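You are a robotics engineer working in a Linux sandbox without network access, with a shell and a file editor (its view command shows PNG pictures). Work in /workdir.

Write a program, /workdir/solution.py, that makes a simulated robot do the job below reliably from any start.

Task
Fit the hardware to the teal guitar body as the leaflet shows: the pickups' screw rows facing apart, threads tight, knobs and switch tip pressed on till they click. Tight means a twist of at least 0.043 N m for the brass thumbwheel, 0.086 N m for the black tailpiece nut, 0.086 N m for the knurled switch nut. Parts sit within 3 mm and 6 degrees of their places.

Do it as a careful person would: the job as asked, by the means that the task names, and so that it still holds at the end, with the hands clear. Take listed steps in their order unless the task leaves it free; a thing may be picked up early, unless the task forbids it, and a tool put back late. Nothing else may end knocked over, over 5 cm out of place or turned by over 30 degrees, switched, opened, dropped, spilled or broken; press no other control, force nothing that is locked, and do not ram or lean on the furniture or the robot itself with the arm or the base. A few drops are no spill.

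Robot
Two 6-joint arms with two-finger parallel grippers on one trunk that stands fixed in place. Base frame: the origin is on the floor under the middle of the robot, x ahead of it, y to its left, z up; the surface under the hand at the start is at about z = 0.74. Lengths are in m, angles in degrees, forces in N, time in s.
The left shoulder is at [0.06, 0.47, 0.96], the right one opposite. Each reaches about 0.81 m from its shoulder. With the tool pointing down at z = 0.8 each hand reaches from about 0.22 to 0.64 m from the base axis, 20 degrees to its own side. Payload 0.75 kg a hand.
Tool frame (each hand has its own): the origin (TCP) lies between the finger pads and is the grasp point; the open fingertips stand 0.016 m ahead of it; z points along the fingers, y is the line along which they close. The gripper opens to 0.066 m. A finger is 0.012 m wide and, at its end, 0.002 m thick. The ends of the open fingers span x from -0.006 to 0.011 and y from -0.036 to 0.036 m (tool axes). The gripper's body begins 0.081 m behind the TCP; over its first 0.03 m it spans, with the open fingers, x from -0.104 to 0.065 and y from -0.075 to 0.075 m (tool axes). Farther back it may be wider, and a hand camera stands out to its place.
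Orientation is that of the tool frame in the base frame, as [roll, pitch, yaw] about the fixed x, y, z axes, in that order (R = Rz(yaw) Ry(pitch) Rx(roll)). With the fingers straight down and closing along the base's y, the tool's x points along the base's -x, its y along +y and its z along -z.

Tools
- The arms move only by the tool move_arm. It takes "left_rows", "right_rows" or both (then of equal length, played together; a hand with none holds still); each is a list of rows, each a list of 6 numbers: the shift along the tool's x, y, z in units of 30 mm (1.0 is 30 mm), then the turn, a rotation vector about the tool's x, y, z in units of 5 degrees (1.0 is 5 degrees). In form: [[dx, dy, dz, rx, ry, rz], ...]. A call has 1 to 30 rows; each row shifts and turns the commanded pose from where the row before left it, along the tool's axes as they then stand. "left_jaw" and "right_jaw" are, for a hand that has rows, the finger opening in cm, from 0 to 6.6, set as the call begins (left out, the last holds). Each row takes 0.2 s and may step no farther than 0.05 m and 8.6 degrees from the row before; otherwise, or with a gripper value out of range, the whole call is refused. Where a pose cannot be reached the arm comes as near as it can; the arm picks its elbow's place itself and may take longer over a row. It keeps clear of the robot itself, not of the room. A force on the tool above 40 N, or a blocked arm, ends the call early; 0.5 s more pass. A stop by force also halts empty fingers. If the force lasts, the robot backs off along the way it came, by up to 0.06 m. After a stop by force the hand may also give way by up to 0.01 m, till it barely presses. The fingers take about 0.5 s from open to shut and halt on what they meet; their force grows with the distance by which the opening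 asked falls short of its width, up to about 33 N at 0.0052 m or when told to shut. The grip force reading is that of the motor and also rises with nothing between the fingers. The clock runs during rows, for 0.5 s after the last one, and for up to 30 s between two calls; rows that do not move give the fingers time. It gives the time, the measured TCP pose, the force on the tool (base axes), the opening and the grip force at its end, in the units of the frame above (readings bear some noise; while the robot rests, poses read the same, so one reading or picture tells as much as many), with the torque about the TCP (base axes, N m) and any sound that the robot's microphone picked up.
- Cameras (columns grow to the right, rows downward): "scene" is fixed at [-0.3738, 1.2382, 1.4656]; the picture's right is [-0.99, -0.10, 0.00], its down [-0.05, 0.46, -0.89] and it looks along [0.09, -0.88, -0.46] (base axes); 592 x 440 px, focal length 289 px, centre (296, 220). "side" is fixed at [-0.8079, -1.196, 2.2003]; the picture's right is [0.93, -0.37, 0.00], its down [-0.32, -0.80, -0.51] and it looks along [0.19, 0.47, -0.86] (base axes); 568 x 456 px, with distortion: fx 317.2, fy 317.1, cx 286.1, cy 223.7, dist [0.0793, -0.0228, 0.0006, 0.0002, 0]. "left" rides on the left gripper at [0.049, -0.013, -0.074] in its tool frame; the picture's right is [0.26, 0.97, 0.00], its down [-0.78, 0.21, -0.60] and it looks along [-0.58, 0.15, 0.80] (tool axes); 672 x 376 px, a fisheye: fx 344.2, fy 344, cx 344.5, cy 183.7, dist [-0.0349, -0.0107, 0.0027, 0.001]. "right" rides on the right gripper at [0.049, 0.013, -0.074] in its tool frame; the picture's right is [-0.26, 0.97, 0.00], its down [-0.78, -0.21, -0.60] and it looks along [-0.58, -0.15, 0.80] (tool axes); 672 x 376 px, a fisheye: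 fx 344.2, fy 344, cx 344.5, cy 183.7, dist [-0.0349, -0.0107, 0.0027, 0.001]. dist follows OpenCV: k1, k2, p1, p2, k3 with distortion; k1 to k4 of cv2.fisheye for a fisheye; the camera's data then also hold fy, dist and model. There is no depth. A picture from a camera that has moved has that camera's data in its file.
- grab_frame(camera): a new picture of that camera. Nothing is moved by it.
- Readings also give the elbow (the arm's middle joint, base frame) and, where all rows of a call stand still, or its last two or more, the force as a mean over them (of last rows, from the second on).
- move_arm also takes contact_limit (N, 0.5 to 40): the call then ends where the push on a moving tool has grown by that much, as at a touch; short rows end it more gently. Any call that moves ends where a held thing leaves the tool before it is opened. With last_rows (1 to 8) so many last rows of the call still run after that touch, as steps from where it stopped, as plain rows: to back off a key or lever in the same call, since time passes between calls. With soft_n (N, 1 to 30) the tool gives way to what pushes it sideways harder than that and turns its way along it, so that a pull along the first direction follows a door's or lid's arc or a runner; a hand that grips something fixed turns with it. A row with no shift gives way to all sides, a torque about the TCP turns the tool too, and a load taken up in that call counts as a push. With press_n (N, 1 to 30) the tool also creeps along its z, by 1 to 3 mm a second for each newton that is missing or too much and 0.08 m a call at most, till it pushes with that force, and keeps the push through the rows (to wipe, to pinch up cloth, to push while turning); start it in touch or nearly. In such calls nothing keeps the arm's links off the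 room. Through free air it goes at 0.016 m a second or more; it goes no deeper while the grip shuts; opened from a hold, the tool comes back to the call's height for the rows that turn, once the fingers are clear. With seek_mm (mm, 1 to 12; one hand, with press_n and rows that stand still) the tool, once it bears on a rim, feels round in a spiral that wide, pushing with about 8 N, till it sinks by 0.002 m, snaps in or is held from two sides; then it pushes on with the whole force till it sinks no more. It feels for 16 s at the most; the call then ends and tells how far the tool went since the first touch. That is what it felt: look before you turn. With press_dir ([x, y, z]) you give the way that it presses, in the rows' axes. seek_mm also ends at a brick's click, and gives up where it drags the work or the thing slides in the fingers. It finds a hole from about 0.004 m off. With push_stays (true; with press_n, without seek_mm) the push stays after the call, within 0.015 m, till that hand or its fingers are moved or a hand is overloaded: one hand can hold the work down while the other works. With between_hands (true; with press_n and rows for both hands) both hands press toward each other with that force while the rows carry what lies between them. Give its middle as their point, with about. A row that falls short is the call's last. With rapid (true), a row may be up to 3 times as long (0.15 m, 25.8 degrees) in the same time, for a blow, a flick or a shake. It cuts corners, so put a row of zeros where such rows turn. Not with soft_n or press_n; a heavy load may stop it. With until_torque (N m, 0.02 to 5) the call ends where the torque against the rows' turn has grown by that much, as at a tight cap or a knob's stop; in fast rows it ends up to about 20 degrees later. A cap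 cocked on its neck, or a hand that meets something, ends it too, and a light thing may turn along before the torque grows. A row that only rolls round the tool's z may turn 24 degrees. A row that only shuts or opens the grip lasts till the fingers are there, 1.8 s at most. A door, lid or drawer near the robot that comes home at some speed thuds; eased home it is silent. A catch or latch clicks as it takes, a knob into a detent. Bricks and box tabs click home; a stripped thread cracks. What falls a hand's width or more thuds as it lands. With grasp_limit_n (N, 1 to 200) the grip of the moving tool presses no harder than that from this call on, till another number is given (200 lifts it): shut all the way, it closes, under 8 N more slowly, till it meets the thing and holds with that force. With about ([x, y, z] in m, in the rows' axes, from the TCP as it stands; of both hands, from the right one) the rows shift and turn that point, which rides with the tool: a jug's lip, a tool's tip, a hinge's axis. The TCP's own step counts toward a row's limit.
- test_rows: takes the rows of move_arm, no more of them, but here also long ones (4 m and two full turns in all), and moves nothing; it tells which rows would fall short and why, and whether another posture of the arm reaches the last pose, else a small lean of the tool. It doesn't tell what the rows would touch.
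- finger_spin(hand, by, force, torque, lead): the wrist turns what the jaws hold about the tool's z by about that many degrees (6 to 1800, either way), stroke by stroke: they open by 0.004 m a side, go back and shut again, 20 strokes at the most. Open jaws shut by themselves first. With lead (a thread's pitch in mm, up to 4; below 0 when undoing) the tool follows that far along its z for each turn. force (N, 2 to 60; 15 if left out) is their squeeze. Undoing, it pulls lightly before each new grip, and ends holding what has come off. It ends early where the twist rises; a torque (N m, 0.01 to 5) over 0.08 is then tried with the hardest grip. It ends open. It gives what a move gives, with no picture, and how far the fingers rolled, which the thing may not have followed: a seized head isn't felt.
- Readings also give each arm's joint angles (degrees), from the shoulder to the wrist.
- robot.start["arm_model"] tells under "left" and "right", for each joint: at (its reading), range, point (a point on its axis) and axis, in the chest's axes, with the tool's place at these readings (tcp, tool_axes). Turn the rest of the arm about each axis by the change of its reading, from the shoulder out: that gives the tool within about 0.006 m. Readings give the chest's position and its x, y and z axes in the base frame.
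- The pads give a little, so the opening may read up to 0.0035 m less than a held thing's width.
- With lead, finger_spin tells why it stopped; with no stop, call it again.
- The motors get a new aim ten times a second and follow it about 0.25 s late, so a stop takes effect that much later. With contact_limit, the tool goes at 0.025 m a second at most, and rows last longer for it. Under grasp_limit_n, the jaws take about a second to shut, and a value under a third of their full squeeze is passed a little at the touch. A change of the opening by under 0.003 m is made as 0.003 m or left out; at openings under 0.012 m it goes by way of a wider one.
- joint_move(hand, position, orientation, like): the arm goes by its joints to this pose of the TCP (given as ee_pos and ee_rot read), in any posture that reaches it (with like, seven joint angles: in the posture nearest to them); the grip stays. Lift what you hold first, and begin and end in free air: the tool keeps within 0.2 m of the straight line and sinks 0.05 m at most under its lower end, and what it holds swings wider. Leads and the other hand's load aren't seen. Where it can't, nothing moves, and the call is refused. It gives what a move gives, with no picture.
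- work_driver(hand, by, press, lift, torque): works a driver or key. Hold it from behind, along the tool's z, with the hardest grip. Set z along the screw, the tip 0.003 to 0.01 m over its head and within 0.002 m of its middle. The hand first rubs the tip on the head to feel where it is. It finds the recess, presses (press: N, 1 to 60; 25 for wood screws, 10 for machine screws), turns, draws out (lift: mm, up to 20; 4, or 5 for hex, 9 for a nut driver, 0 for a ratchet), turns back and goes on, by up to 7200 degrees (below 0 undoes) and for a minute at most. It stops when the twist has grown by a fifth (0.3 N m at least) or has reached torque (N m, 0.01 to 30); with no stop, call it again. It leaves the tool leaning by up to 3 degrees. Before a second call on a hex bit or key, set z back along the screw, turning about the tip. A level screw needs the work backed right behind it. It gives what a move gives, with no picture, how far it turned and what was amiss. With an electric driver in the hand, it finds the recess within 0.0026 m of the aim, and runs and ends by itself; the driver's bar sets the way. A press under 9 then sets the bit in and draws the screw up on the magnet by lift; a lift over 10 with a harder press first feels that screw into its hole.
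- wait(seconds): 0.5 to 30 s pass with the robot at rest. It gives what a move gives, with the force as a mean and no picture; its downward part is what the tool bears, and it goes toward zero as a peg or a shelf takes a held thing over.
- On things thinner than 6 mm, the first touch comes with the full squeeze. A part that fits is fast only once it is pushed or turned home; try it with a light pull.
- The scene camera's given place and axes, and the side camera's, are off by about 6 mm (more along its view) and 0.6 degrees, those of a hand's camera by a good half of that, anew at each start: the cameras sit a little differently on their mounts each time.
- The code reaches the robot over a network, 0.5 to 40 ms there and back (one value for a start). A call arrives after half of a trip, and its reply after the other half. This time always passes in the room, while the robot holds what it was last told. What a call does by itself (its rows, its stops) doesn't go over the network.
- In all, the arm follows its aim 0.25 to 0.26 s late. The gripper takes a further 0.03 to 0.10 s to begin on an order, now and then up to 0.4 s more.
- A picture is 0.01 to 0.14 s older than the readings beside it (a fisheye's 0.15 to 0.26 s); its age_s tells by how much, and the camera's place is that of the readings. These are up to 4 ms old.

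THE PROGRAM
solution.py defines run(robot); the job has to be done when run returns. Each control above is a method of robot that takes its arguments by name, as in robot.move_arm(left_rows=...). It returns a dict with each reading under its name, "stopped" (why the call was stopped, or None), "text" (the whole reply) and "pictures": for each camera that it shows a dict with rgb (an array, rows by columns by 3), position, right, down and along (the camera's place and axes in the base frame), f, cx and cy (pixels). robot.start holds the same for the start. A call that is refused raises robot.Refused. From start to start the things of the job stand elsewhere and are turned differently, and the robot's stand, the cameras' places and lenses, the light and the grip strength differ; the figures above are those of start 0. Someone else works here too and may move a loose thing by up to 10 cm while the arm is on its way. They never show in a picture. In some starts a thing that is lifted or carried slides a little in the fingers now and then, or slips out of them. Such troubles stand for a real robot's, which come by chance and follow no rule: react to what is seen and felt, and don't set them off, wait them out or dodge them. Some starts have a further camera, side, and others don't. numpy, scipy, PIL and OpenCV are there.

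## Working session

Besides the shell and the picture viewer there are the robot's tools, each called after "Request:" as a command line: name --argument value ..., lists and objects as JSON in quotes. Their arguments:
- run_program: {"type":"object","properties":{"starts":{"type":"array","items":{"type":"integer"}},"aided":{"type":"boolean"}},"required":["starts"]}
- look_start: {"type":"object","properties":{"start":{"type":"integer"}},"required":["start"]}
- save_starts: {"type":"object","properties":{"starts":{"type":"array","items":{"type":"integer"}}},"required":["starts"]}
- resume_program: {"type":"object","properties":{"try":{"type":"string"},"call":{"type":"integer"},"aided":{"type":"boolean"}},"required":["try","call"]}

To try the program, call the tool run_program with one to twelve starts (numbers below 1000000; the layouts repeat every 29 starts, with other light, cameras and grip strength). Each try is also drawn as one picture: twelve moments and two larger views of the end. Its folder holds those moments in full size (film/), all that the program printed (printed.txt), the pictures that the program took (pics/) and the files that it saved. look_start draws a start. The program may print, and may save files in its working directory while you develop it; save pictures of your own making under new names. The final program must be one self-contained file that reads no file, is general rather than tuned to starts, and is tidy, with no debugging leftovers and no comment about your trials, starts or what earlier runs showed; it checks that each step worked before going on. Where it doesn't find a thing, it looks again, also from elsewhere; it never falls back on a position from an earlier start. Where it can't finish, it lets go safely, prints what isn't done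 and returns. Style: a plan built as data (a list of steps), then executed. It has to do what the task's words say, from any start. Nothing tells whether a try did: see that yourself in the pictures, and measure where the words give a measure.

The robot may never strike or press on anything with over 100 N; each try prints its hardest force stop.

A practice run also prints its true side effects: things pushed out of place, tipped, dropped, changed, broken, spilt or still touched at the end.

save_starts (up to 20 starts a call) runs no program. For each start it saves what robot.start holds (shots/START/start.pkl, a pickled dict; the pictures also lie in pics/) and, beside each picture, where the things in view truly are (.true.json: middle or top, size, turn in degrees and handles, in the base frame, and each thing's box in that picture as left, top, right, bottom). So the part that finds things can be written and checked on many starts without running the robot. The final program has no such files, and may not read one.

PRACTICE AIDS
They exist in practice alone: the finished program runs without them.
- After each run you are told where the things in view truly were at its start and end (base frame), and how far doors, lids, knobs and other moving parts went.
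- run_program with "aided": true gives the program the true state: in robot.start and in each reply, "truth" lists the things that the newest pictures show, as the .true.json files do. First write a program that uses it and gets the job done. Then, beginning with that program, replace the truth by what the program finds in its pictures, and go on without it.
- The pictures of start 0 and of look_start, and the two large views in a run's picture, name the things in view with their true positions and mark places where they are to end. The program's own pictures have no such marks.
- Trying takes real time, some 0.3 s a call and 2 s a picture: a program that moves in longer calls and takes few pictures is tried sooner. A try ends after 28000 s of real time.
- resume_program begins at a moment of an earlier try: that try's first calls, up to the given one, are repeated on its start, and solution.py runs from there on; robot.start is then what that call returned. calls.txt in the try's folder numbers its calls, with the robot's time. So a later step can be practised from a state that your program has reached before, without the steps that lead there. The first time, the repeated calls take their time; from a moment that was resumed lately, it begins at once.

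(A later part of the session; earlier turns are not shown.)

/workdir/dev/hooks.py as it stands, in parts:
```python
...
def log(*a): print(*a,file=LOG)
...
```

Request:
run_program --starts '[0,1,2,3,4,5]' --aided true

```text
start 0: the program ran to its end; ended at 459 s after 231 calls; force stops 0; side effects: none; picture: runs/020_start0/film.png
truly, at the start (base frame, m): teal guitar body middle [0.447, 0.027, 0.776], turned -90.0 degrees; covered pickup middle [0.292, 0.309, 0.752], turned 105.0 degrees; cream pickup ring middle [0.463, 0.3, 0.744], turned -97.0 degrees; covered pickup middle [0.344, 0.398, 0.752], turned 30.0 degrees; cream pickup ring middle [0.47, 0.389, 0.744], turned -80.0 degrees; six-saddle bridge middle [0.551, 0.368, 0.747], turned -11.0 degrees; chrome tailpiece middle [0.614, 0.359, 0.747], turned 169.0 degrees; cream control panel middle [0.326, -0.385, 0.756], turned 45.0 degrees; output jack middle [0.644, -0.309, 0.753], turned -110.0 degrees; round switch plate middle [0.46, -0.433, 0.741], turned -93.0 degrees; black pickguard middle [0.573, -0.277, 0.749], turned -90.0 degrees; black tailpiece nut middle [0.424, -0.337, 0.747], turned -110.0 degrees; brass thumbwheel middle [0.509, -0.347, 0.744], turned -87.0 degrees; black tailpiece nut middle [0.687, -0.363, 0.747], turned 33.0 degrees; chrome dome knob middle [0.41, -0.264, 0.75], turned 108.0 degrees; chrome dome knob middle [0.624, -0.443, 0.75], turned -29.0 degrees
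truly, at the end (base frame, m): teal guitar body middle [0.453, 0.021, 0.776], turned -91.0 degrees; covered pickup middle [0.292, 0.309, 0.752], turned 105.0 degrees; cream pickup ring middle [0.463, 0.3, 0.744], turned -97.0 degrees; covered pickup middle [0.344, 0.398, 0.752], turned 30.0 degrees; cream pickup ring middle [0.47, 0.389, 0.744], turned -80.0 degrees; six-saddle bridge middle [0.455, 0.082, 0.804], turned 89.0 degrees; chrome tailpiece middle [0.614, 0.359, 0.747], turned 169.0 degrees; cream control panel middle [0.326, -0.385, 0.756], turned 45.0 degrees; round switch plate middle [0.46, -0.433, 0.741], turned -93.0 degrees; black pickguard middle [0.573, -0.277, 0.749], turned -90.0 degrees; brass thumbwheel middle [0.418, 0.083, 0.793], turned -50.0 degrees; brass thumbwheel middle [0.492, 0.081, 0.793], turned -57.0 degrees; black tailpiece nut middle [0.687, -0.363, 0.747], turned 33.0 degrees; chrome dome knob middle [0.41, -0.264, 0.75], turned 108.0 degrees; chrome dome knob middle [0.624, -0.443, 0.75], turned -29.0 degrees; chrome dome knob middle [0.33, -0.274, 0.75], turned 9.0 degrees

start 1: the program ran to its end; ended at 817 s after 478 calls; force stops 0; side effects: none; picture: runs/020_start1/film.png
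truly, at the start (base frame, m): teal guitar body middle [0.447, 0.077, 0.776], turned -90.0 degrees; covered pickup middle [0.328, 0.371, 0.752], turned -146.0 degrees; cream pickup ring middle [0.427, 0.423, 0.744], turned -71.0 degrees; covered pickup middle [0.311, 0.46, 0.752], turned -67.0 degrees; cream pickup ring middle [0.71, 0.438, 0.744], turned -98.0 degrees; six-saddle bridge middle [0.689, 0.377, 0.747], turned 83.0 degrees; chrome tailpiece middle [0.557, 0.379, 0.747], turned -172.0 degrees; cream control panel middle [0.288, -0.253, 0.756], turned 80.0 degrees; output jack middle [0.551, -0.41, 0.753], turned 26.0 degrees; round switch plate middle [0.447, -0.276, 0.741], turned -104.0 degrees; black pickguard middle [0.573, -0.226, 0.749], turned -90.0 degrees; brass thumbwheel middle [0.499, -0.226, 0.744], turned -1.0 degrees; black tailpiece nut middle [0.462, -0.17, 0.747], turned 110.0 degrees; brass thumbwheel middle [0.358, -0.378, 0.744], turned 130.0 degrees; black tailpiece nut middle [0.352, -0.229, 0.747], turned 99.0 degrees; chrome dome knob middle [0.373, -0.299, 0.75], turned 68.0 degrees
truly, at the end (base frame, m): teal guitar body middle [0.448, 0.076, 0.776], turned -90.0 degrees; covered pickup middle [0.328, 0.371, 0.752], turned -146.0 degrees; cream pickup ring middle [0.427, 0.423, 0.744], turned -71.0 degrees; covered pickup middle [0.311, 0.46, 0.752], turned -67.0 degrees; cream pickup ring middle [0.71, 0.438, 0.744], turned -98.0 degrees; six-saddle bridge middle [0.689, 0.377, 0.747], turned 83.0 degrees; chrome tailpiece middle [0.448, 0.187, 0.796], turned -91.0 degrees; cream control panel middle [0.288, -0.253, 0.756], turned 80.0 degrees; output jack middle [0.551, -0.41, 0.753], turned 26.0 degrees; round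 switch plate middle [0.447, -0.276, 0.741], turned -104.0 degrees; black pickguard middle [0.573, -0.226, 0.749], turned -90.0 degrees; black tailpiece nut middle [0.408, 0.186, 0.803], turned 134.0 degrees; brass thumbwheel middle [0.358, -0.378, 0.744], turned 130.0 degrees; chrome dome knob middle [0.373, -0.299, 0.75], turned 68.0 degrees; chrome dome knob middle [0.251, 0.019, 0.75], turned 164.0 degrees; amber switch tip middle [0.411, -0.404, 0.746], turned -151.0 degrees

start 2: the program ran to its end; ended at 295 s after 193 calls; force stops 4, the hardest at 54 N; side effects: none; picture: runs/020_start2/film.png
truly, at the start (base frame, m): teal guitar body middle [0.447, -0.023, 0.776], turned -90.0 degrees; covered pickup middle [0.657, 0.276, 0.752], turned 117.0 degrees; cream pickup ring middle [0.439, 0.255, 0.744], turned 99.0 degrees; covered pickup middle [0.314, 0.349, 0.752], turned 121.0 degrees; cream pickup ring middle [0.447, 0.353, 0.744], turned -83.0 degrees; six-saddle bridge middle [0.321, 0.258, 0.747], turned 134.0 degrees; chrome tailpiece middle [0.555, 0.336, 0.747], turned 20.0 degrees; cream control panel middle [0.297, -0.361, 0.756], turned -92.0 degrees; output jack middle [0.315, -0.529, 0.753], turned -80.0 degrees; round switch plate middle [0.47, -0.479, 0.741], turned -94.0 degrees; black pickguard middle [0.573, -0.327, 0.749], turned -90.0 degrees; brass thumbwheel middle [0.688, -0.323, 0.744], turned -32.0 degrees; black tailpiece nut middle [0.634, -0.286, 0.747], turned 96.0 degrees; brass thumbwheel middle [0.502, -0.526, 0.744], turned 8.0 degrees; black tailpiece nut middle [0.635, -0.353, 0.747], turned -107.0 degrees; chrome dome knob middle [0.703, -0.45, 0.75], turned -42.0 degrees
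truly, at the end (base frame, m): teal guitar body middle [0.447, -0.023, 0.776], turned -90.0 degrees; covered pickup middle [0.657, 0.276, 0.752], turned 117.0 degrees; cream pickup ring middle [0.439, 0.255, 0.744], turned 99.0 degrees; covered pickup middle [0.314, 0.349, 0.752], turned 121.0 degrees; cream pickup ring middle [0.447, 0.353, 0.744], turned -83.0 degrees; six-saddle bridge middle [0.321, 0.258, 0.747], turned 134.0 degrees; chrome tailpiece middle [0.555, 0.336, 0.747], turned 20.0 degrees; cream control panel middle [0.348, 0.015, 0.8], turned -82.0 degrees; output jack middle [0.315, -0.533, 0.753], turned -82.0 degrees; round switch plate middle [0.47, -0.479, 0.741], turned -94.0 degrees; black pickguard middle [0.573, -0.327, 0.749], turned -90.0 degrees; chrome dome knob middle [0.34, 0.059, 0.805], turned -52.0 degrees; chrome dome knob middle [0.349, 0.005, 0.822], turned 48.0 degrees; guitar body leaflet middle [0.773, -0.025, 0.873], turned -86.0 degrees

start 3: the program ran to its end; ended at 183 s after 107 calls; force stops 0; side effects: none; picture: runs/020_start3/film.png
truly, at the start (base frame, m): teal guitar body middle [0.447, 0.027, 0.776], turned -90.0 degrees; covered pickup middle [0.386, 0.292, 0.752], turned 0.0 degrees; cream pickup ring middle [0.701, 0.335, 0.744], turned -156.0 degrees; covered pickup middle [0.321, 0.406, 0.752], turned 45.0 degrees; cream pickup ring middle [0.446, 0.409, 0.744], turned -107.0 degrees; six-saddle bridge middle [0.585, 0.395, 0.747], turned 35.0 degrees; chrome tailpiece middle [0.491, 0.304, 0.747], turned 174.0 degrees; cream control panel middle [0.295, -0.289, 0.756], turned -99.0 degrees; output jack middle [0.469, -0.342, 0.753], turned -80.0 degrees; round switch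 plate middle [0.527, -0.369, 0.741], turned -82.0 degrees; black pickguard middle [0.597, -0.283, 0.749], turned -93.0 degrees; brass thumbwheel middle [0.319, -0.466, 0.744], turned -82.0 degrees; black tailpiece nut middle [0.364, -0.225, 0.747], turned -160.0 degrees; brass thumbwheel middle [0.682, -0.246, 0.744], turned 68.0 degrees; black tailpiece nut middle [0.309, -0.399, 0.747], turned -165.0 degrees; chrome dome knob middle [0.729, -0.319, 0.75], turned -93.0 degrees
truly, at the end (base frame, m): teal guitar body middle [0.443, 0.026, 0.776], turned -91.0 degrees; covered pickup middle [0.386, 0.292, 0.752], turned 0.0 degrees; cream pickup ring middle [0.701, 0.335, 0.744], turned -156.0 degrees; covered pickup middle [0.321, 0.406, 0.752], turned 45.0 degrees; cream pickup ring middle [0.446, 0.409, 0.744], turned -107.0 degrees; six-saddle bridge middle [0.585, 0.395, 0.747], turned 35.0 degrees; chrome tailpiece middle [0.491, 0.304, 0.747], turned 174.0 degrees; cream control panel middle [0.295, -0.289, 0.756], turned -99.0 degrees; output jack middle [0.469, -0.342, 0.753], turned -80.0 degrees; round switch plate middle [0.591, -0.09, 0.744], turned 78.0 degrees; black pickguard middle [0.597, -0.283, 0.749], turned -93.0 degrees; brass thumbwheel middle [0.682, -0.246, 0.744], turned 68.0 degrees; chrome dome knob middle [0.729, -0.319, 0.75], turned -93.0 degrees; chrome dome knob middle [0.494, -0.439, 0.75], turned -167.0 degrees; knurled switch nut middle [0.667, -0.292, 0.743], turned 44.0 degrees; guitar body leaflet middle [0.746, 0.03, 0.873], turned -87.0 degrees

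start 4: the program ran to its end; ended at 312 s after 176 calls; force stops 2, the hardest at 51 N; side effects: none; picture: runs/020_start4/film.png
truly, at the start (base frame, m): teal guitar body middle [0.447, 0.027, 0.776], turned -90.0 degrees; covered pickup middle [0.284, 0.314, 0.752], turned 149.0 degrees; cream pickup ring middle [0.668, 0.291, 0.744], turned 111.0 degrees; covered pickup middle [0.391, 0.405, 0.752], turned -136.0 degrees; cream pickup ring middle [0.432, 0.299, 0.744], turned -96.0 degrees; six-saddle bridge middle [0.526, 0.364, 0.747], turned -102.0 degrees; chrome tailpiece middle [0.625, 0.389, 0.747], turned 144.0 degrees; cream control panel middle [0.333, -0.334, 0.756], turned -96.0 degrees; output jack middle [0.676, -0.273, 0.753], turned -141.0 degrees; round switch plate middle [0.648, -0.359, 0.741], turned -72.0 degrees; black pickguard middle [0.556, -0.274, 0.749], turned -91.0 degrees; brass thumbwheel middle [0.405, -0.34, 0.744], turned -179.0 degrees; black tailpiece nut middle [0.272, -0.351, 0.747], turned -81.0 degrees; brass thumbwheel middle [0.646, -0.489, 0.744], turned 36.0 degrees; black tailpiece nut middle [0.475, -0.384, 0.747], turned 123.0 degrees; chrome dome knob middle [0.272, -0.212, 0.75], turned 64.0 degrees
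truly, at the end (base frame, m): teal guitar body middle [0.447, 0.028, 0.776], turned -90.0 degrees; covered pickup middle [0.284, 0.314, 0.752], turned 149.0 degrees; cream pickup ring middle [0.668, 0.291, 0.744], turned 111.0 degrees; covered pickup middle [0.391, 0.405, 0.752], turned -136.0 degrees; cream pickup ring middle [0.432, 0.299, 0.744], turned -96.0 degrees; six-saddle bridge middle [0.526, 0.364, 0.747], turned -102.0 degrees; chrome tailpiece middle [0.625, 0.389, 0.747], turned 144.0 degrees; cream control panel middle [0.333, -0.334, 0.756], turned -96.0 degrees; output jack middle [0.676, -0.273, 0.753], turned -141.0 degrees; round switch plate middle [0.648, -0.359, 0.741], turned -72.0 degrees; black pickguard middle [0.556, -0.274, 0.749], turned -91.0 degrees; chrome dome knob middle [0.682, -0.223, 0.75], turned -156.0 degrees; knurled switch nut middle [0.543, -0.118, 0.797], turned -48.0 degrees; amber switch tip middle [0.543, -0.118, 0.811], turned -165.0 degrees; guitar body leaflet middle [0.737, 0.026, 0.873], turned -89.0 degrees; tape measure middle [0.84, -0.26, 0.773], turned -115.0 degrees

start 5: the program ran to its end; ended at 290 s after 164 calls; force stops 2, the hardest at 51 N; side effects: none; picture: runs/020_start5/film.png
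truly, at the start (base frame, m): teal guitar body middle [0.447, 0.027, 0.776], turned -90.0 degrees; covered pickup middle [0.315, 0.291, 0.752], turned -89.0 degrees; cream pickup ring middle [0.468, 0.317, 0.744], turned -89.0 degrees; covered pickup middle [0.339, 0.378, 0.752], turned -124.0 degrees; cream pickup ring middle [0.453, 0.403, 0.744], turned -11.0 degrees; six-saddle bridge middle [0.57, 0.365, 0.747], turned 60.0 degrees; chrome tailpiece middle [0.671, 0.384, 0.747], turned -135.0 degrees; cream control panel middle [0.308, -0.307, 0.756], turned -92.0 degrees; output jack middle [0.415, -0.236, 0.753], turned 79.0 degrees; round switch plate middle [0.7, -0.273, 0.741], turned -122.0 degrees; black pickguard middle [0.573, -0.276, 0.749], turned -90.0 degrees; black tailpiece nut middle [0.661, -0.21, 0.747], turned -111.0 degrees; brass thumbwheel middle [0.665, -0.379, 0.744], turned -40.0 degrees; black tailpiece nut middle [0.664, -0.335, 0.747], turned -179.0 degrees; chrome dome knob middle [0.255, -0.264, 0.75], turned -161.0 degrees; chrome dome knob middle [0.38, -0.428, 0.75], turned -137.0 degrees
truly, at the end (base frame, m): teal guitar body middle [0.447, 0.027, 0.776], turned -90.0 degrees; covered pickup middle [0.315, 0.291, 0.752], turned -89.0 degrees; cream pickup ring middle [0.468, 0.317, 0.744], turned -89.0 degrees; covered pickup middle [0.339, 0.378, 0.752], turned -124.0 degrees; cream pickup ring middle [0.453, 0.403, 0.744], turned -11.0 degrees; six-saddle bridge middle [0.57, 0.365, 0.747], turned 60.0 degrees; chrome tailpiece middle [0.671, 0.384, 0.747], turned -135.0 degrees; cream control panel middle [0.342, 0.113, 0.787], turned 98.0 degrees; output jack middle [0.418, -0.238, 0.753], turned 80.0 degrees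; round switch plate middle [0.7, -0.273, 0.741], turned -122.0 degrees; black pickguard middle [0.573, -0.276, 0.749], turned -90.0 degrees; brass thumbwheel middle [0.533, -0.466, 0.744], turned 46.0 degrees; black tailpiece nut middle [0.661, -0.21, 0.747], turned -111.0 degrees; brass thumbwheel middle [0.665, -0.379, 0.744], turned -40.0 degrees; black tailpiece nut middle [0.664, -0.335, 0.747], turned -179.0 degrees; chrome dome knob middle [0.386, -0.28, 0.75], turned -3.0 degrees
```

```bash
cd /workdir; cat > dev/L.sh <<'E'
#!/bin/bash
# L.sh run [pattern-to-drop]
sed -n '/saved stock/,$p' /workdir/runs/$1/log.txt | grep -v "${2:-      steer}" | sed 's/  */ /g;s/\[ /[/g;s/ \]/]/g' | cut -c1-200
E
chmod +x dev/L.sh; dev/L.sh 020_start0
```

```text
== saved stock call 73
STEP 4 thumbwheel
 leg right relay cost 4.1 lean 0 t102 #73 gap 66.0 ff 0 F [11. 3. -0.] 
 #74 >> left joints allow a turn about the tool's z of: [180.0, -160.0]
 #75 >> right joints allow a turn about the tool's z of: [170.0, -170.0]
 inspect p36 thumbwheel [1.9 0.2 -0.7 0. 0. -0.] 57/62
 #77 >> right joints allow a turn about the tool's z of: [170.0, -170.0]
 #78 >> right joints allow a turn about the tool's z of: [170.0, -170.0]
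 at [-0.48 0.36 0.13 -0.05 0.03 0.3] t149 #78 gap 37.0 ff 0 F [-12. -3. 4.] 
 #79 >> right joints allow a turn about the tool's z of: [170.0, -170.0]
 shut [-1.91 -0.16 0.49 0.16 -0.35 -0.11] t151 #79 gap 19.2 ff 33 F [-12. -4. 3.] 
 #80 >> right joints allow a turn about the tool's z of: [170.0, -170.0]
 body [0.48 -0.26 -1.25 0.04 0.02 0.09] 124 129
 in hand p37 thumbwheel [-1.6 -0. -0.3 -0. -0.1 -0.] 54/61
 #82 >> right joints allow a turn about the tool's z of: [170.0, -170.0]
 #83 >> right joints allow a turn about the tool's z of: [170.0, -170.0]
 #84 >> right joints allow a turn about the tool's z of: [170.0, -170.0]
 put [0.26 -0.49 1.37 0.19 0.2 -0.28] t159 #84 gap 19.2 ff 32 F [2. 2. 7.] 
 #85 >> right joints allow a turn about the tool's z of: [170.0, -170.0]
 #86 >> right joints allow a turn about the tool's z of: [170.0, -170.0]
 leg left last cost 1.1 lean 7 t143 #86 gap 66.0 ff 0 F [10. -2. -1.] 
 #87 >> right joints allow a turn about the tool's z of: [160.0, -180.0]
 #88 >> left joints allow a turn about the tool's z of: [140.0, -200.0]
 body [-0.56 0.69 -0.16 0.03 0.01 -0.13] 88 88
 inspect p38 thumbwheel [1.2 -1.6 -1.1 0. 0. 0.] 51/64
 #90 >> left joints allow a turn about the tool's z of: [140.0, -200.0]
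 #91 >> left joints allow a turn about the tool's z of: [140.0, -200.0]
 #92 >> left joints allow a turn about the tool's z of: [140.0, -200.0]
 #93 >> left joints allow a turn about the tool's z of: [140.0, -200.0]
 #94 >> left joints allow a turn about the tool's z of: [140.0, -200.0]
 at [-0.34 -0.12 0.32 -0.47 -0.26 0.03] t175 #94 gap 37.0 ff 0 F [6. -11. 0.] 
 #95 >> left joints allow a turn about the tool's z of: [140.0, -200.0]
 shut [0.24 -0.23 0.15 -0.47 -0.16 0.03] t176 #95 gap 19.8 ff 33 F [2. -3. 0.] 
 #96 >> left joints allow a turn about the tool's z of: [170.0, -170.0]
 body [-0.33 -0.29 0.29 -0.05 -0.1 0.06] 108 113
 in hand p39 thumbwheel [0.6 0.1 -0.5 -0. -0.1 0.] 58/66
 #98 >> left joints allow a turn about the tool's z of: [170.0, -170.0]
 #99 >> left joints allow a turn about the tool's z of: [170.0, -170.0]
 over [0.38 0.02 21.81 0.1 0.05 -0.05] t182 #99 gap 19.8 ff 33 F [4. -3. 6.] 
 #100 >> left joints allow a turn about the tool's z of: [170.0, -170.0]
 in [0.56 0.24 16.11 0.1 0.06 -0.03] t183 #100 gap 19.8 ff 33 F [1. -1. 5.] 
 #101 >> left joints allow a turn about the tool's z of: [170.0, -170.0]
 #102 >> left joints allow a turn about the tool's z of: [170.0, -170.0]
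 down [0.08 0.17 5.77 0.4 0.08 0.03] t185 #102 gap 19.8 ff 34 F [0. -0. 4.] 
 #103 >> left joints allow a turn about the tool's z of: [170.0, -170.0]
 #104 >> left joints allow a turn about the tool's z of: [170.0, -170.0]
 strokes 150 -150 lean 0
 #105 >> left joints allow a turn about the tool's z of: [170.0, -170.0]
 #106 >> left joints allow a turn about the tool's z of: [320.0, -20.0]
 #107 >> left joints allow a turn about the tool's z of: [320.0, -20.0]
 #108 >> left joints allow a turn about the tool's z of: [320.0, -20.0]
 #109 >> left joints allow a turn about the tool's z of: [320.0, -20.0]
 #110 >> left joints allow a turn about the tool's z of: [20.0, -320.0]
 stroke 300 [-1.63 0.8 -2.23] 0.05 t203 #110 gap 18.8 ff 12 F [6. -7. 0.] 
 #111 >> left joints allow a turn about the tool's z of: [320.0, -20.0]
 #112 >> left joints allow a turn about the tool's z of: [320.0, -20.0]
 #113 >> left joints allow a turn about the tool's z of: [320.0, -20.0]
 #114 >> left joints allow a turn about the tool's z of: [320.0, -20.0]
 #115 >> left joints allow a turn about the tool's z of: [20.0, -320.0]
 stroke 598 [-0.14 0.41 -1.54] -0.05 t215 #115 gap 20.0 ff 12 F [16. -15. 2.] 
 #116 >> left joints allow a turn about the tool's z of: [320.0, -20.0]
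 #117 >> left joints allow a turn about the tool's z of: [20.0, -320.0]
 stroke 897 [0.56 0.13 -2.35] -0.07 t224 #117 gap 19.2 ff 10 F [8. -7. 0.] 
 #118 >> left joints allow a turn about the tool's z of: [320.0, -20.0]
 #119 >> left joints allow a turn about the tool's z of: [320.0, -20.0]
 #120 >> left joints allow a turn about the tool's z of: [320.0, -20.0]
 #121 >> left joints allow a turn about the tool's z of: [20.0, -320.0]
 stroke 1196 [-0.65 0.49 -1.22] -0.07 t234 #121 gap 20.2 ff 12 F [12. -12. -0.] 
 #122 >> left joints allow a turn about the tool's z of: [320.0, -20.0]
 #123 >> left joints allow a turn about the tool's z of: [320.0, -20.0]
 #124 >> left joints allow a turn about the tool's z of: [320.0, -20.0]
 #125 >> left joints allow a turn about the tool's z of: [320.0, -20.0]
 #126 >> left joints allow a turn about the tool's z of: [20.0, -320.0]
 stroke 1496 [0.05 0.5 -0.93] 0.03 t246 #126 gap 18.8 ff 12 F [-5. 5. 0.] 
 #127 >> left joints allow a turn about the tool's z of: [320.0, -20.0]
 #128 >> left joints allow a turn about the tool's z of: [20.0, -320.0]
 stroke 1794 [-0.46 0.6 0.17] 0.02 t255 #128 gap 20.2 ff 12 F [-14. 12. 0.] 
 #129 >> left joints allow a turn about the tool's z of: [320.0, -20.0]
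 #130 >> left joints allow a turn about the tool's z of: [20.0, -320.0]
 stroke 2093 [-0.56 0.7 -0.23] -0.02 t264 #130 gap 18.8 ff 12 F [-17. 16. 0.] 
 #131 >> left joints allow a turn about the tool's z of: [320.0, -20.0]
 #132 >> left joints allow a turn about the tool's z of: [320.0, -20.0]
 #133 >> left joints allow a turn about the tool's z of: [320.0, -20.0]
 #134 >> left joints allow a turn about the tool's z of: [180.0, -170.0] | stopped in row 13 (left hand): the torque grew by the amount asked; the commanded pose is now the measured one
 #135 >> left joints allow a turn about the tool's z of: [180.0, -170.0]
 stroke 2239 [-5.46 4.39 0.1] -0.04 t274 #135 gap 8.6 ff 13 F [-1. 0. 5.] 
TROUBLE the fingers lost the thumbwheel
 #136 >> left joints allow a turn about the tool's z of: [180.0, -170.0]
 #137 >> left joints allow a turn about the tool's z of: [180.0, -170.0]
 #138 >> left joints allow a turn about the tool's z of: [180.0, -170.0]
 #140 >> right joints allow a turn about the tool's z of: [160.0, -180.0]
 #141 >> right joints allow a turn about the tool's z of: [160.0, -180.0]
 #142 >> right joints allow a turn about the tool's z of: [160.0, -180.0]
 truth [([-61.0, 38.0, 6.0], [2, 10], -57.0, 0)]
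== saved 4 call 143
STEP 5 thumbwheel
 leg right relay cost 3.2 lean 7 t283 #143 gap 39.2 ff 0 F [2. -1. -8.] 
 #144 >> left joints allow a turn about the tool's z of: [180.0, -160.0]
 #145 >> right joints allow a turn about the tool's z of: [170.0, -170.0]
 inspect p42 thumbwheel [0.1 0.2 0.1 0. 0. -0.] 57/62
 #147 >> right joints allow a turn about the tool's z of: [170.0, -170.0]
 #148 >> right joints allow a turn about the tool's z of: [170.0, -170.0]
 at [-0.33 0.05 0.38 -0.12 0.16 0.01] t293 #148 gap 37.0 ff 0 F [-14. -1. 4.] 
 #149 >> right joints allow a turn about the tool's z of: [170.0, -170.0]
 shut [-1.71 0.36 0.38 0.18 -0.14 -0.01] t295 #149 gap 18.6 ff 33 F [-13. -1. 4.] 
 #150 >> right joints allow a turn about the tool's z of: [170.0, -170.0]
 body [2.87 2.68 0.76 0.09 0.04 -0.86] 107 110
 in hand p43 thumbwheel [-1.7 -0.1 -0.2 -0. 0. -0.] 50/59
 #152 >> right joints allow a turn about the tool's z of: [170.0, -170.0]
 #153 >> right joints allow a turn about the tool's z of: [170.0, -170.0]
 put [1. -0.17 -0.4 -0.07 -0.21 -0.33] t303 #153 gap 18.6 ff 33 F [4. 3. 9.] 
 #154 >> right joints allow a turn about the tool's z of: [170.0, -170.0]
 #155 >> right joints allow a turn about the tool's z of: [170.0, -170.0]
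 leg left last cost 0.0 lean 0 t287 #155 gap 20.4 ff 0 F [12. -2. -1.] 
 #156 >> right joints allow a turn about the tool's z of: [160.0, -180.0]
 #157 >> left joints allow a turn about the tool's z of: [170.0, -170.0]
 body [-0.26 0.26 -0.36 0.02 0.02 -0.01] 188 192
 inspect p44 thumbwheel [1.1 -1.1 -1. -0. 0. -0.] 49/65
 #159 >> left joints allow a turn about the tool's z of: [170.0, -170.0]
 #160 >> left joints allow a turn about the tool's z of: [170.0, -170.0]
 #161 >> left joints allow a turn about the tool's z of: [170.0, -170.0]
 at [-0.24 0.24 0.43 0.19 -0.54 -0.09] t317 #161 gap 38.0 ff 0 F [-6. 10. 2.] 
 #162 >> left joints allow a turn about the tool's z of: [170.0, -170.0]
 shut [0.31 0.69 0.13 -0.01 -0.34 0.01] t319 #162 gap 19.8 ff 33 F [-6. 12. 2.] 
 #163 >> left joints allow a turn about the tool's z of: [170.0, -170.0]
 body [-0.77 -0.84 -0.61 -0.11 0.01 0.05] 77 90
 in hand p45 thumbwheel [1. 0.2 -0.7 -0. -0. 0.] 49/68
 #165 >> left joints allow a turn about the tool's z of: [170.0, -170.0]
 #166 >> left joints allow a turn about the tool's z of: [170.0, -170.0]
 #167 >> left joints allow a turn about the tool's z of: [170.0, -170.0]
 over [0.11 0.14 21.98 0.13 0.05 0.19] t325 #167 gap 19.8 ff 33 F [6. -8. 2.] 
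 #168 >> left joints allow a turn about the tool's z of: [170.0, -170.0]
 #169 >> left joints allow a turn about the tool's z of: [170.0, -170.0]
 in [-0.28 1.04 16.03 1.03 0.19 0.26] t327 #169 gap 19.8 ff 33 F [6. -6. 5.] 
 #170 >> left joints allow a turn about the tool's z of: [170.0, -170.0]
 #171 >> left joints allow a turn about the tool's z of: [170.0, -170.0]
 down [-0.41 1.46 4.98 1.42 0.22 0.32] t329 #171 gap 19.8 ff 33 F [9. -9. 9.] 
 #172 >> left joints allow a turn about the tool's z of: [170.0, -170.0]
 #173 >> left joints allow a turn about the tool's z of: [170.0, -170.0]
 strokes 150 -150 lean 0
 #174 >> left joints allow a turn about the tool's z of: [170.0, -170.0]
 #175 >> left joints allow a turn about the tool's z of: [320.0, -20.0]
 #176 >> left joints allow a turn about the tool's z of: [320.0, -20.0]
 #177 >> left joints allow a turn about the tool's z of: [320.0, -20.0]
 #178 >> left joints allow a turn about the tool's z of: [320.0, -20.0]
 #179 >> left joints allow a turn about the tool's z of: [320.0, -20.0]
 #180 >> left joints allow a turn about the tool's z of: [20.0, -320.0]
 stroke 300 [0.09 0.24 -1.93] -0.01 t348 #180 gap 18.8 ff 12 F [7. -8. 6.] 
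 #181 >> left joints allow a turn about the tool's z of: [320.0, -20.0]
 #182 >> left joints allow a turn about the tool's z of: [320.0, -20.0]
 #183 >> left joints allow a turn about the tool's z of: [320.0, -20.0]
 #184 >> left joints allow a turn about the tool's z of: [20.0, -320.0]
 stroke 599 [-0.14 0.27 -0.67] -0.05 t360 #184 gap 19.8 ff 12 F [3. -5. 2.] 
 #185 >> left joints allow a turn about the tool's z of: [320.0, -20.0]
 #186 >> left joints allow a turn about the tool's z of: [320.0, -20.0]
 #187 >> left joints allow a turn about the tool's z of: [20.0, -320.0]
 stroke 898 [1.56 -0.21 -0.97] -0.01 t369 #187 gap 18.8 ff 13 F [-0. 2. 2.] 
 #188 >> left joints allow a turn about the tool's z of: [320.0, -20.0]
 #189 >> left joints allow a turn about the tool's z of: [20.0, -320.0]
 stroke 1197 [0.83 -0.13 -1.95] 0.02 t379 #189 gap 18.8 ff 13 F [0. 2. 4.] 
 #190 >> left joints allow a turn about the tool's z of: [320.0, -20.0]
 #191 >> left joints allow a turn about the tool's z of: [320.0, -20.0]
 #192 >> left joints allow a turn about the tool's z of: [320.0, -20.0]
 #193 >> left joints allow a turn about the tool's z of: [20.0, -320.0]
 stroke 1496 [-0.38 0.53 -2.11] -0.03 t390 #193 gap 19.0 ff 13 F [7. -10. 0.] 
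 #194 >> left joints allow a turn about the tool's z of: [320.0, -20.0]
 #195 >> left joints allow a turn about the tool's z of: [320.0, -20.0]
 #196 >> left joints allow a turn about the tool's z of: [20.0, -320.0]
 stroke 1795 [-0.01 0.14 -0.11] 0.06 t402 #196 gap 20.0 ff 12 F [-1. 3. 0.] 
 #197 >> left joints allow a turn about the tool's z of: [320.0, -20.0]
 #198 >> left joints allow a turn about the tool's z of: [320.0, -20.0]
 #199 >> left joints allow a turn about the tool's z of: [20.0, -320.0]
 stroke 2095 [0.38 0.11 0.62] 0.02 t412 #199 gap 18.8 ff 12 F [-0. -0. 0.] 
 #200 >> left joints allow a turn about the tool's z of: [320.0, -20.0]
 #201 >> left joints allow a turn about the tool's z of: [320.0, -20.0]
 #202 >> left joints allow a turn about the tool's z of: [320.0, -20.0]
 #203 >> left joints allow a turn about the tool's z of: [140.0, -200.0] | stopped in row 14 (left hand): the held thing left the tool; the commanded pose is now the measured one
 #204 >> left joints allow a turn about the tool's z of: [140.0, -200.0]
 stroke 2275 [1.28 7.87 0.47] -0.07 t424 #204 gap 7.6 ff 12 F [-2. 3. 2.] 
TROUBLE the fingers lost the thumbwheel
 #205 >> left joints allow a turn about the tool's z of: [140.0, -200.0]
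 #206 >> left joints allow a turn about the tool's z of: [140.0, -200.0]
 #207 >> left joints allow a turn about the tool's z of: [140.0, -200.0]
 #209 >> right joints allow a turn about the tool's z of: [160.0, -180.0]
 #210 >> right joints allow a turn about the tool's z of: [160.0, -180.0]
 #211 >> right joints allow a turn about the tool's z of: [160.0, -180.0]
 truth [([-61.0, -36.0, 6.0], [2, 10], -50.0, 0), ([-61.0, 38.0, 6.0], [2, 10], -57.0, 0)]
== saved 5 call 212
STEP 6 bridge
 leg left last cost 0.2 lean 0 t427 #212 gap 19.6 ff 0 F [-2. 3. -8.] 
 #213 >> left joints allow a turn about the tool's z of: [80.0, -260.0]
 inspect p48 bridge [0.6 -0.8 1.7 0.1 0. -0.2] 72/72
 #215 >> left joints allow a turn about the tool's z of: [80.0, -260.0]
 #216 >> left joints allow a turn about the tool's z of: [80.0, -260.0]
 #217 >> left joints allow a turn about the tool's z of: [80.0, -260.0]
 at [-0.01 -0.04 0.03 0.93 0.18 -0.26] t439 #217 gap 29.8 ff 0 F [-15. 2. 5.] 
 #218 >> left joints allow a turn about the tool's z of: [80.0, -260.0]
 shut [-0.12 1.41 0.34 0.83 0.18 -0.25] t441 #218 gap 12.0 ff 33 F [-7. 0. 5.] 
 #219 >> left joints allow a turn about the tool's z of: [220.0, -130.0]
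 body [4.72 4.12 0.97 0.03 -0.13 -0.16] 104 108
 in hand p49 bridge [-0. -0.1 -0.3 -0. 0. 0.1] 43/57
 #221 >> left joints allow a turn about the tool's z of: [220.0, -130.0]
 #222 >> left joints allow a turn about the tool's z of: [220.0, -130.0]
 #223 >> left joints allow a turn about the tool's z of: [220.0, -130.0]
 #224 >> left joints allow a turn about the tool's z of: [220.0, -130.0]
 over [0.04 0.03 14.73 -0.01 0.29 0.31] t452 #224 gap 12.0 ff 33 F [-9. 8. 0.] 
 #225 >> left joints allow a turn about the tool's z of: [220.0, -130.0]
 in [-0.31 -0.16 9.18 -0.32 0.49 0.32] t452 #225 gap 12.0 ff 33 F [-13. 13. 2.] 
 #226 >> left joints allow a turn about the tool's z of: [220.0, -130.0]
 down [-0.23 0.41 0.27 0.31 0.02 0.28] t454 #226 gap 12.0 ff 32 F [13. -12. 12.] 
 #227 >> left joints allow a turn about the tool's z of: [220.0, -130.0]
 #228 >> left joints allow a turn about the tool's z of: [220.0, -130.0]
 #229 >> left joints allow a turn about the tool's z of: [220.0, -130.0]
 #230 >> left joints allow a turn about the tool's z of: [220.0, -120.0]
 body [-0.2 -0.39 -0.18 0.04 -0.05 -0.05] 158 162
 released p50 bridge [-0. -0.9 1.5 -0.8 0.7 0.1] 59/72
 truth [([-61.0, 1.0, 17.0], [10, 24], 89.0, 0)]
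== saved 6 call 231
```

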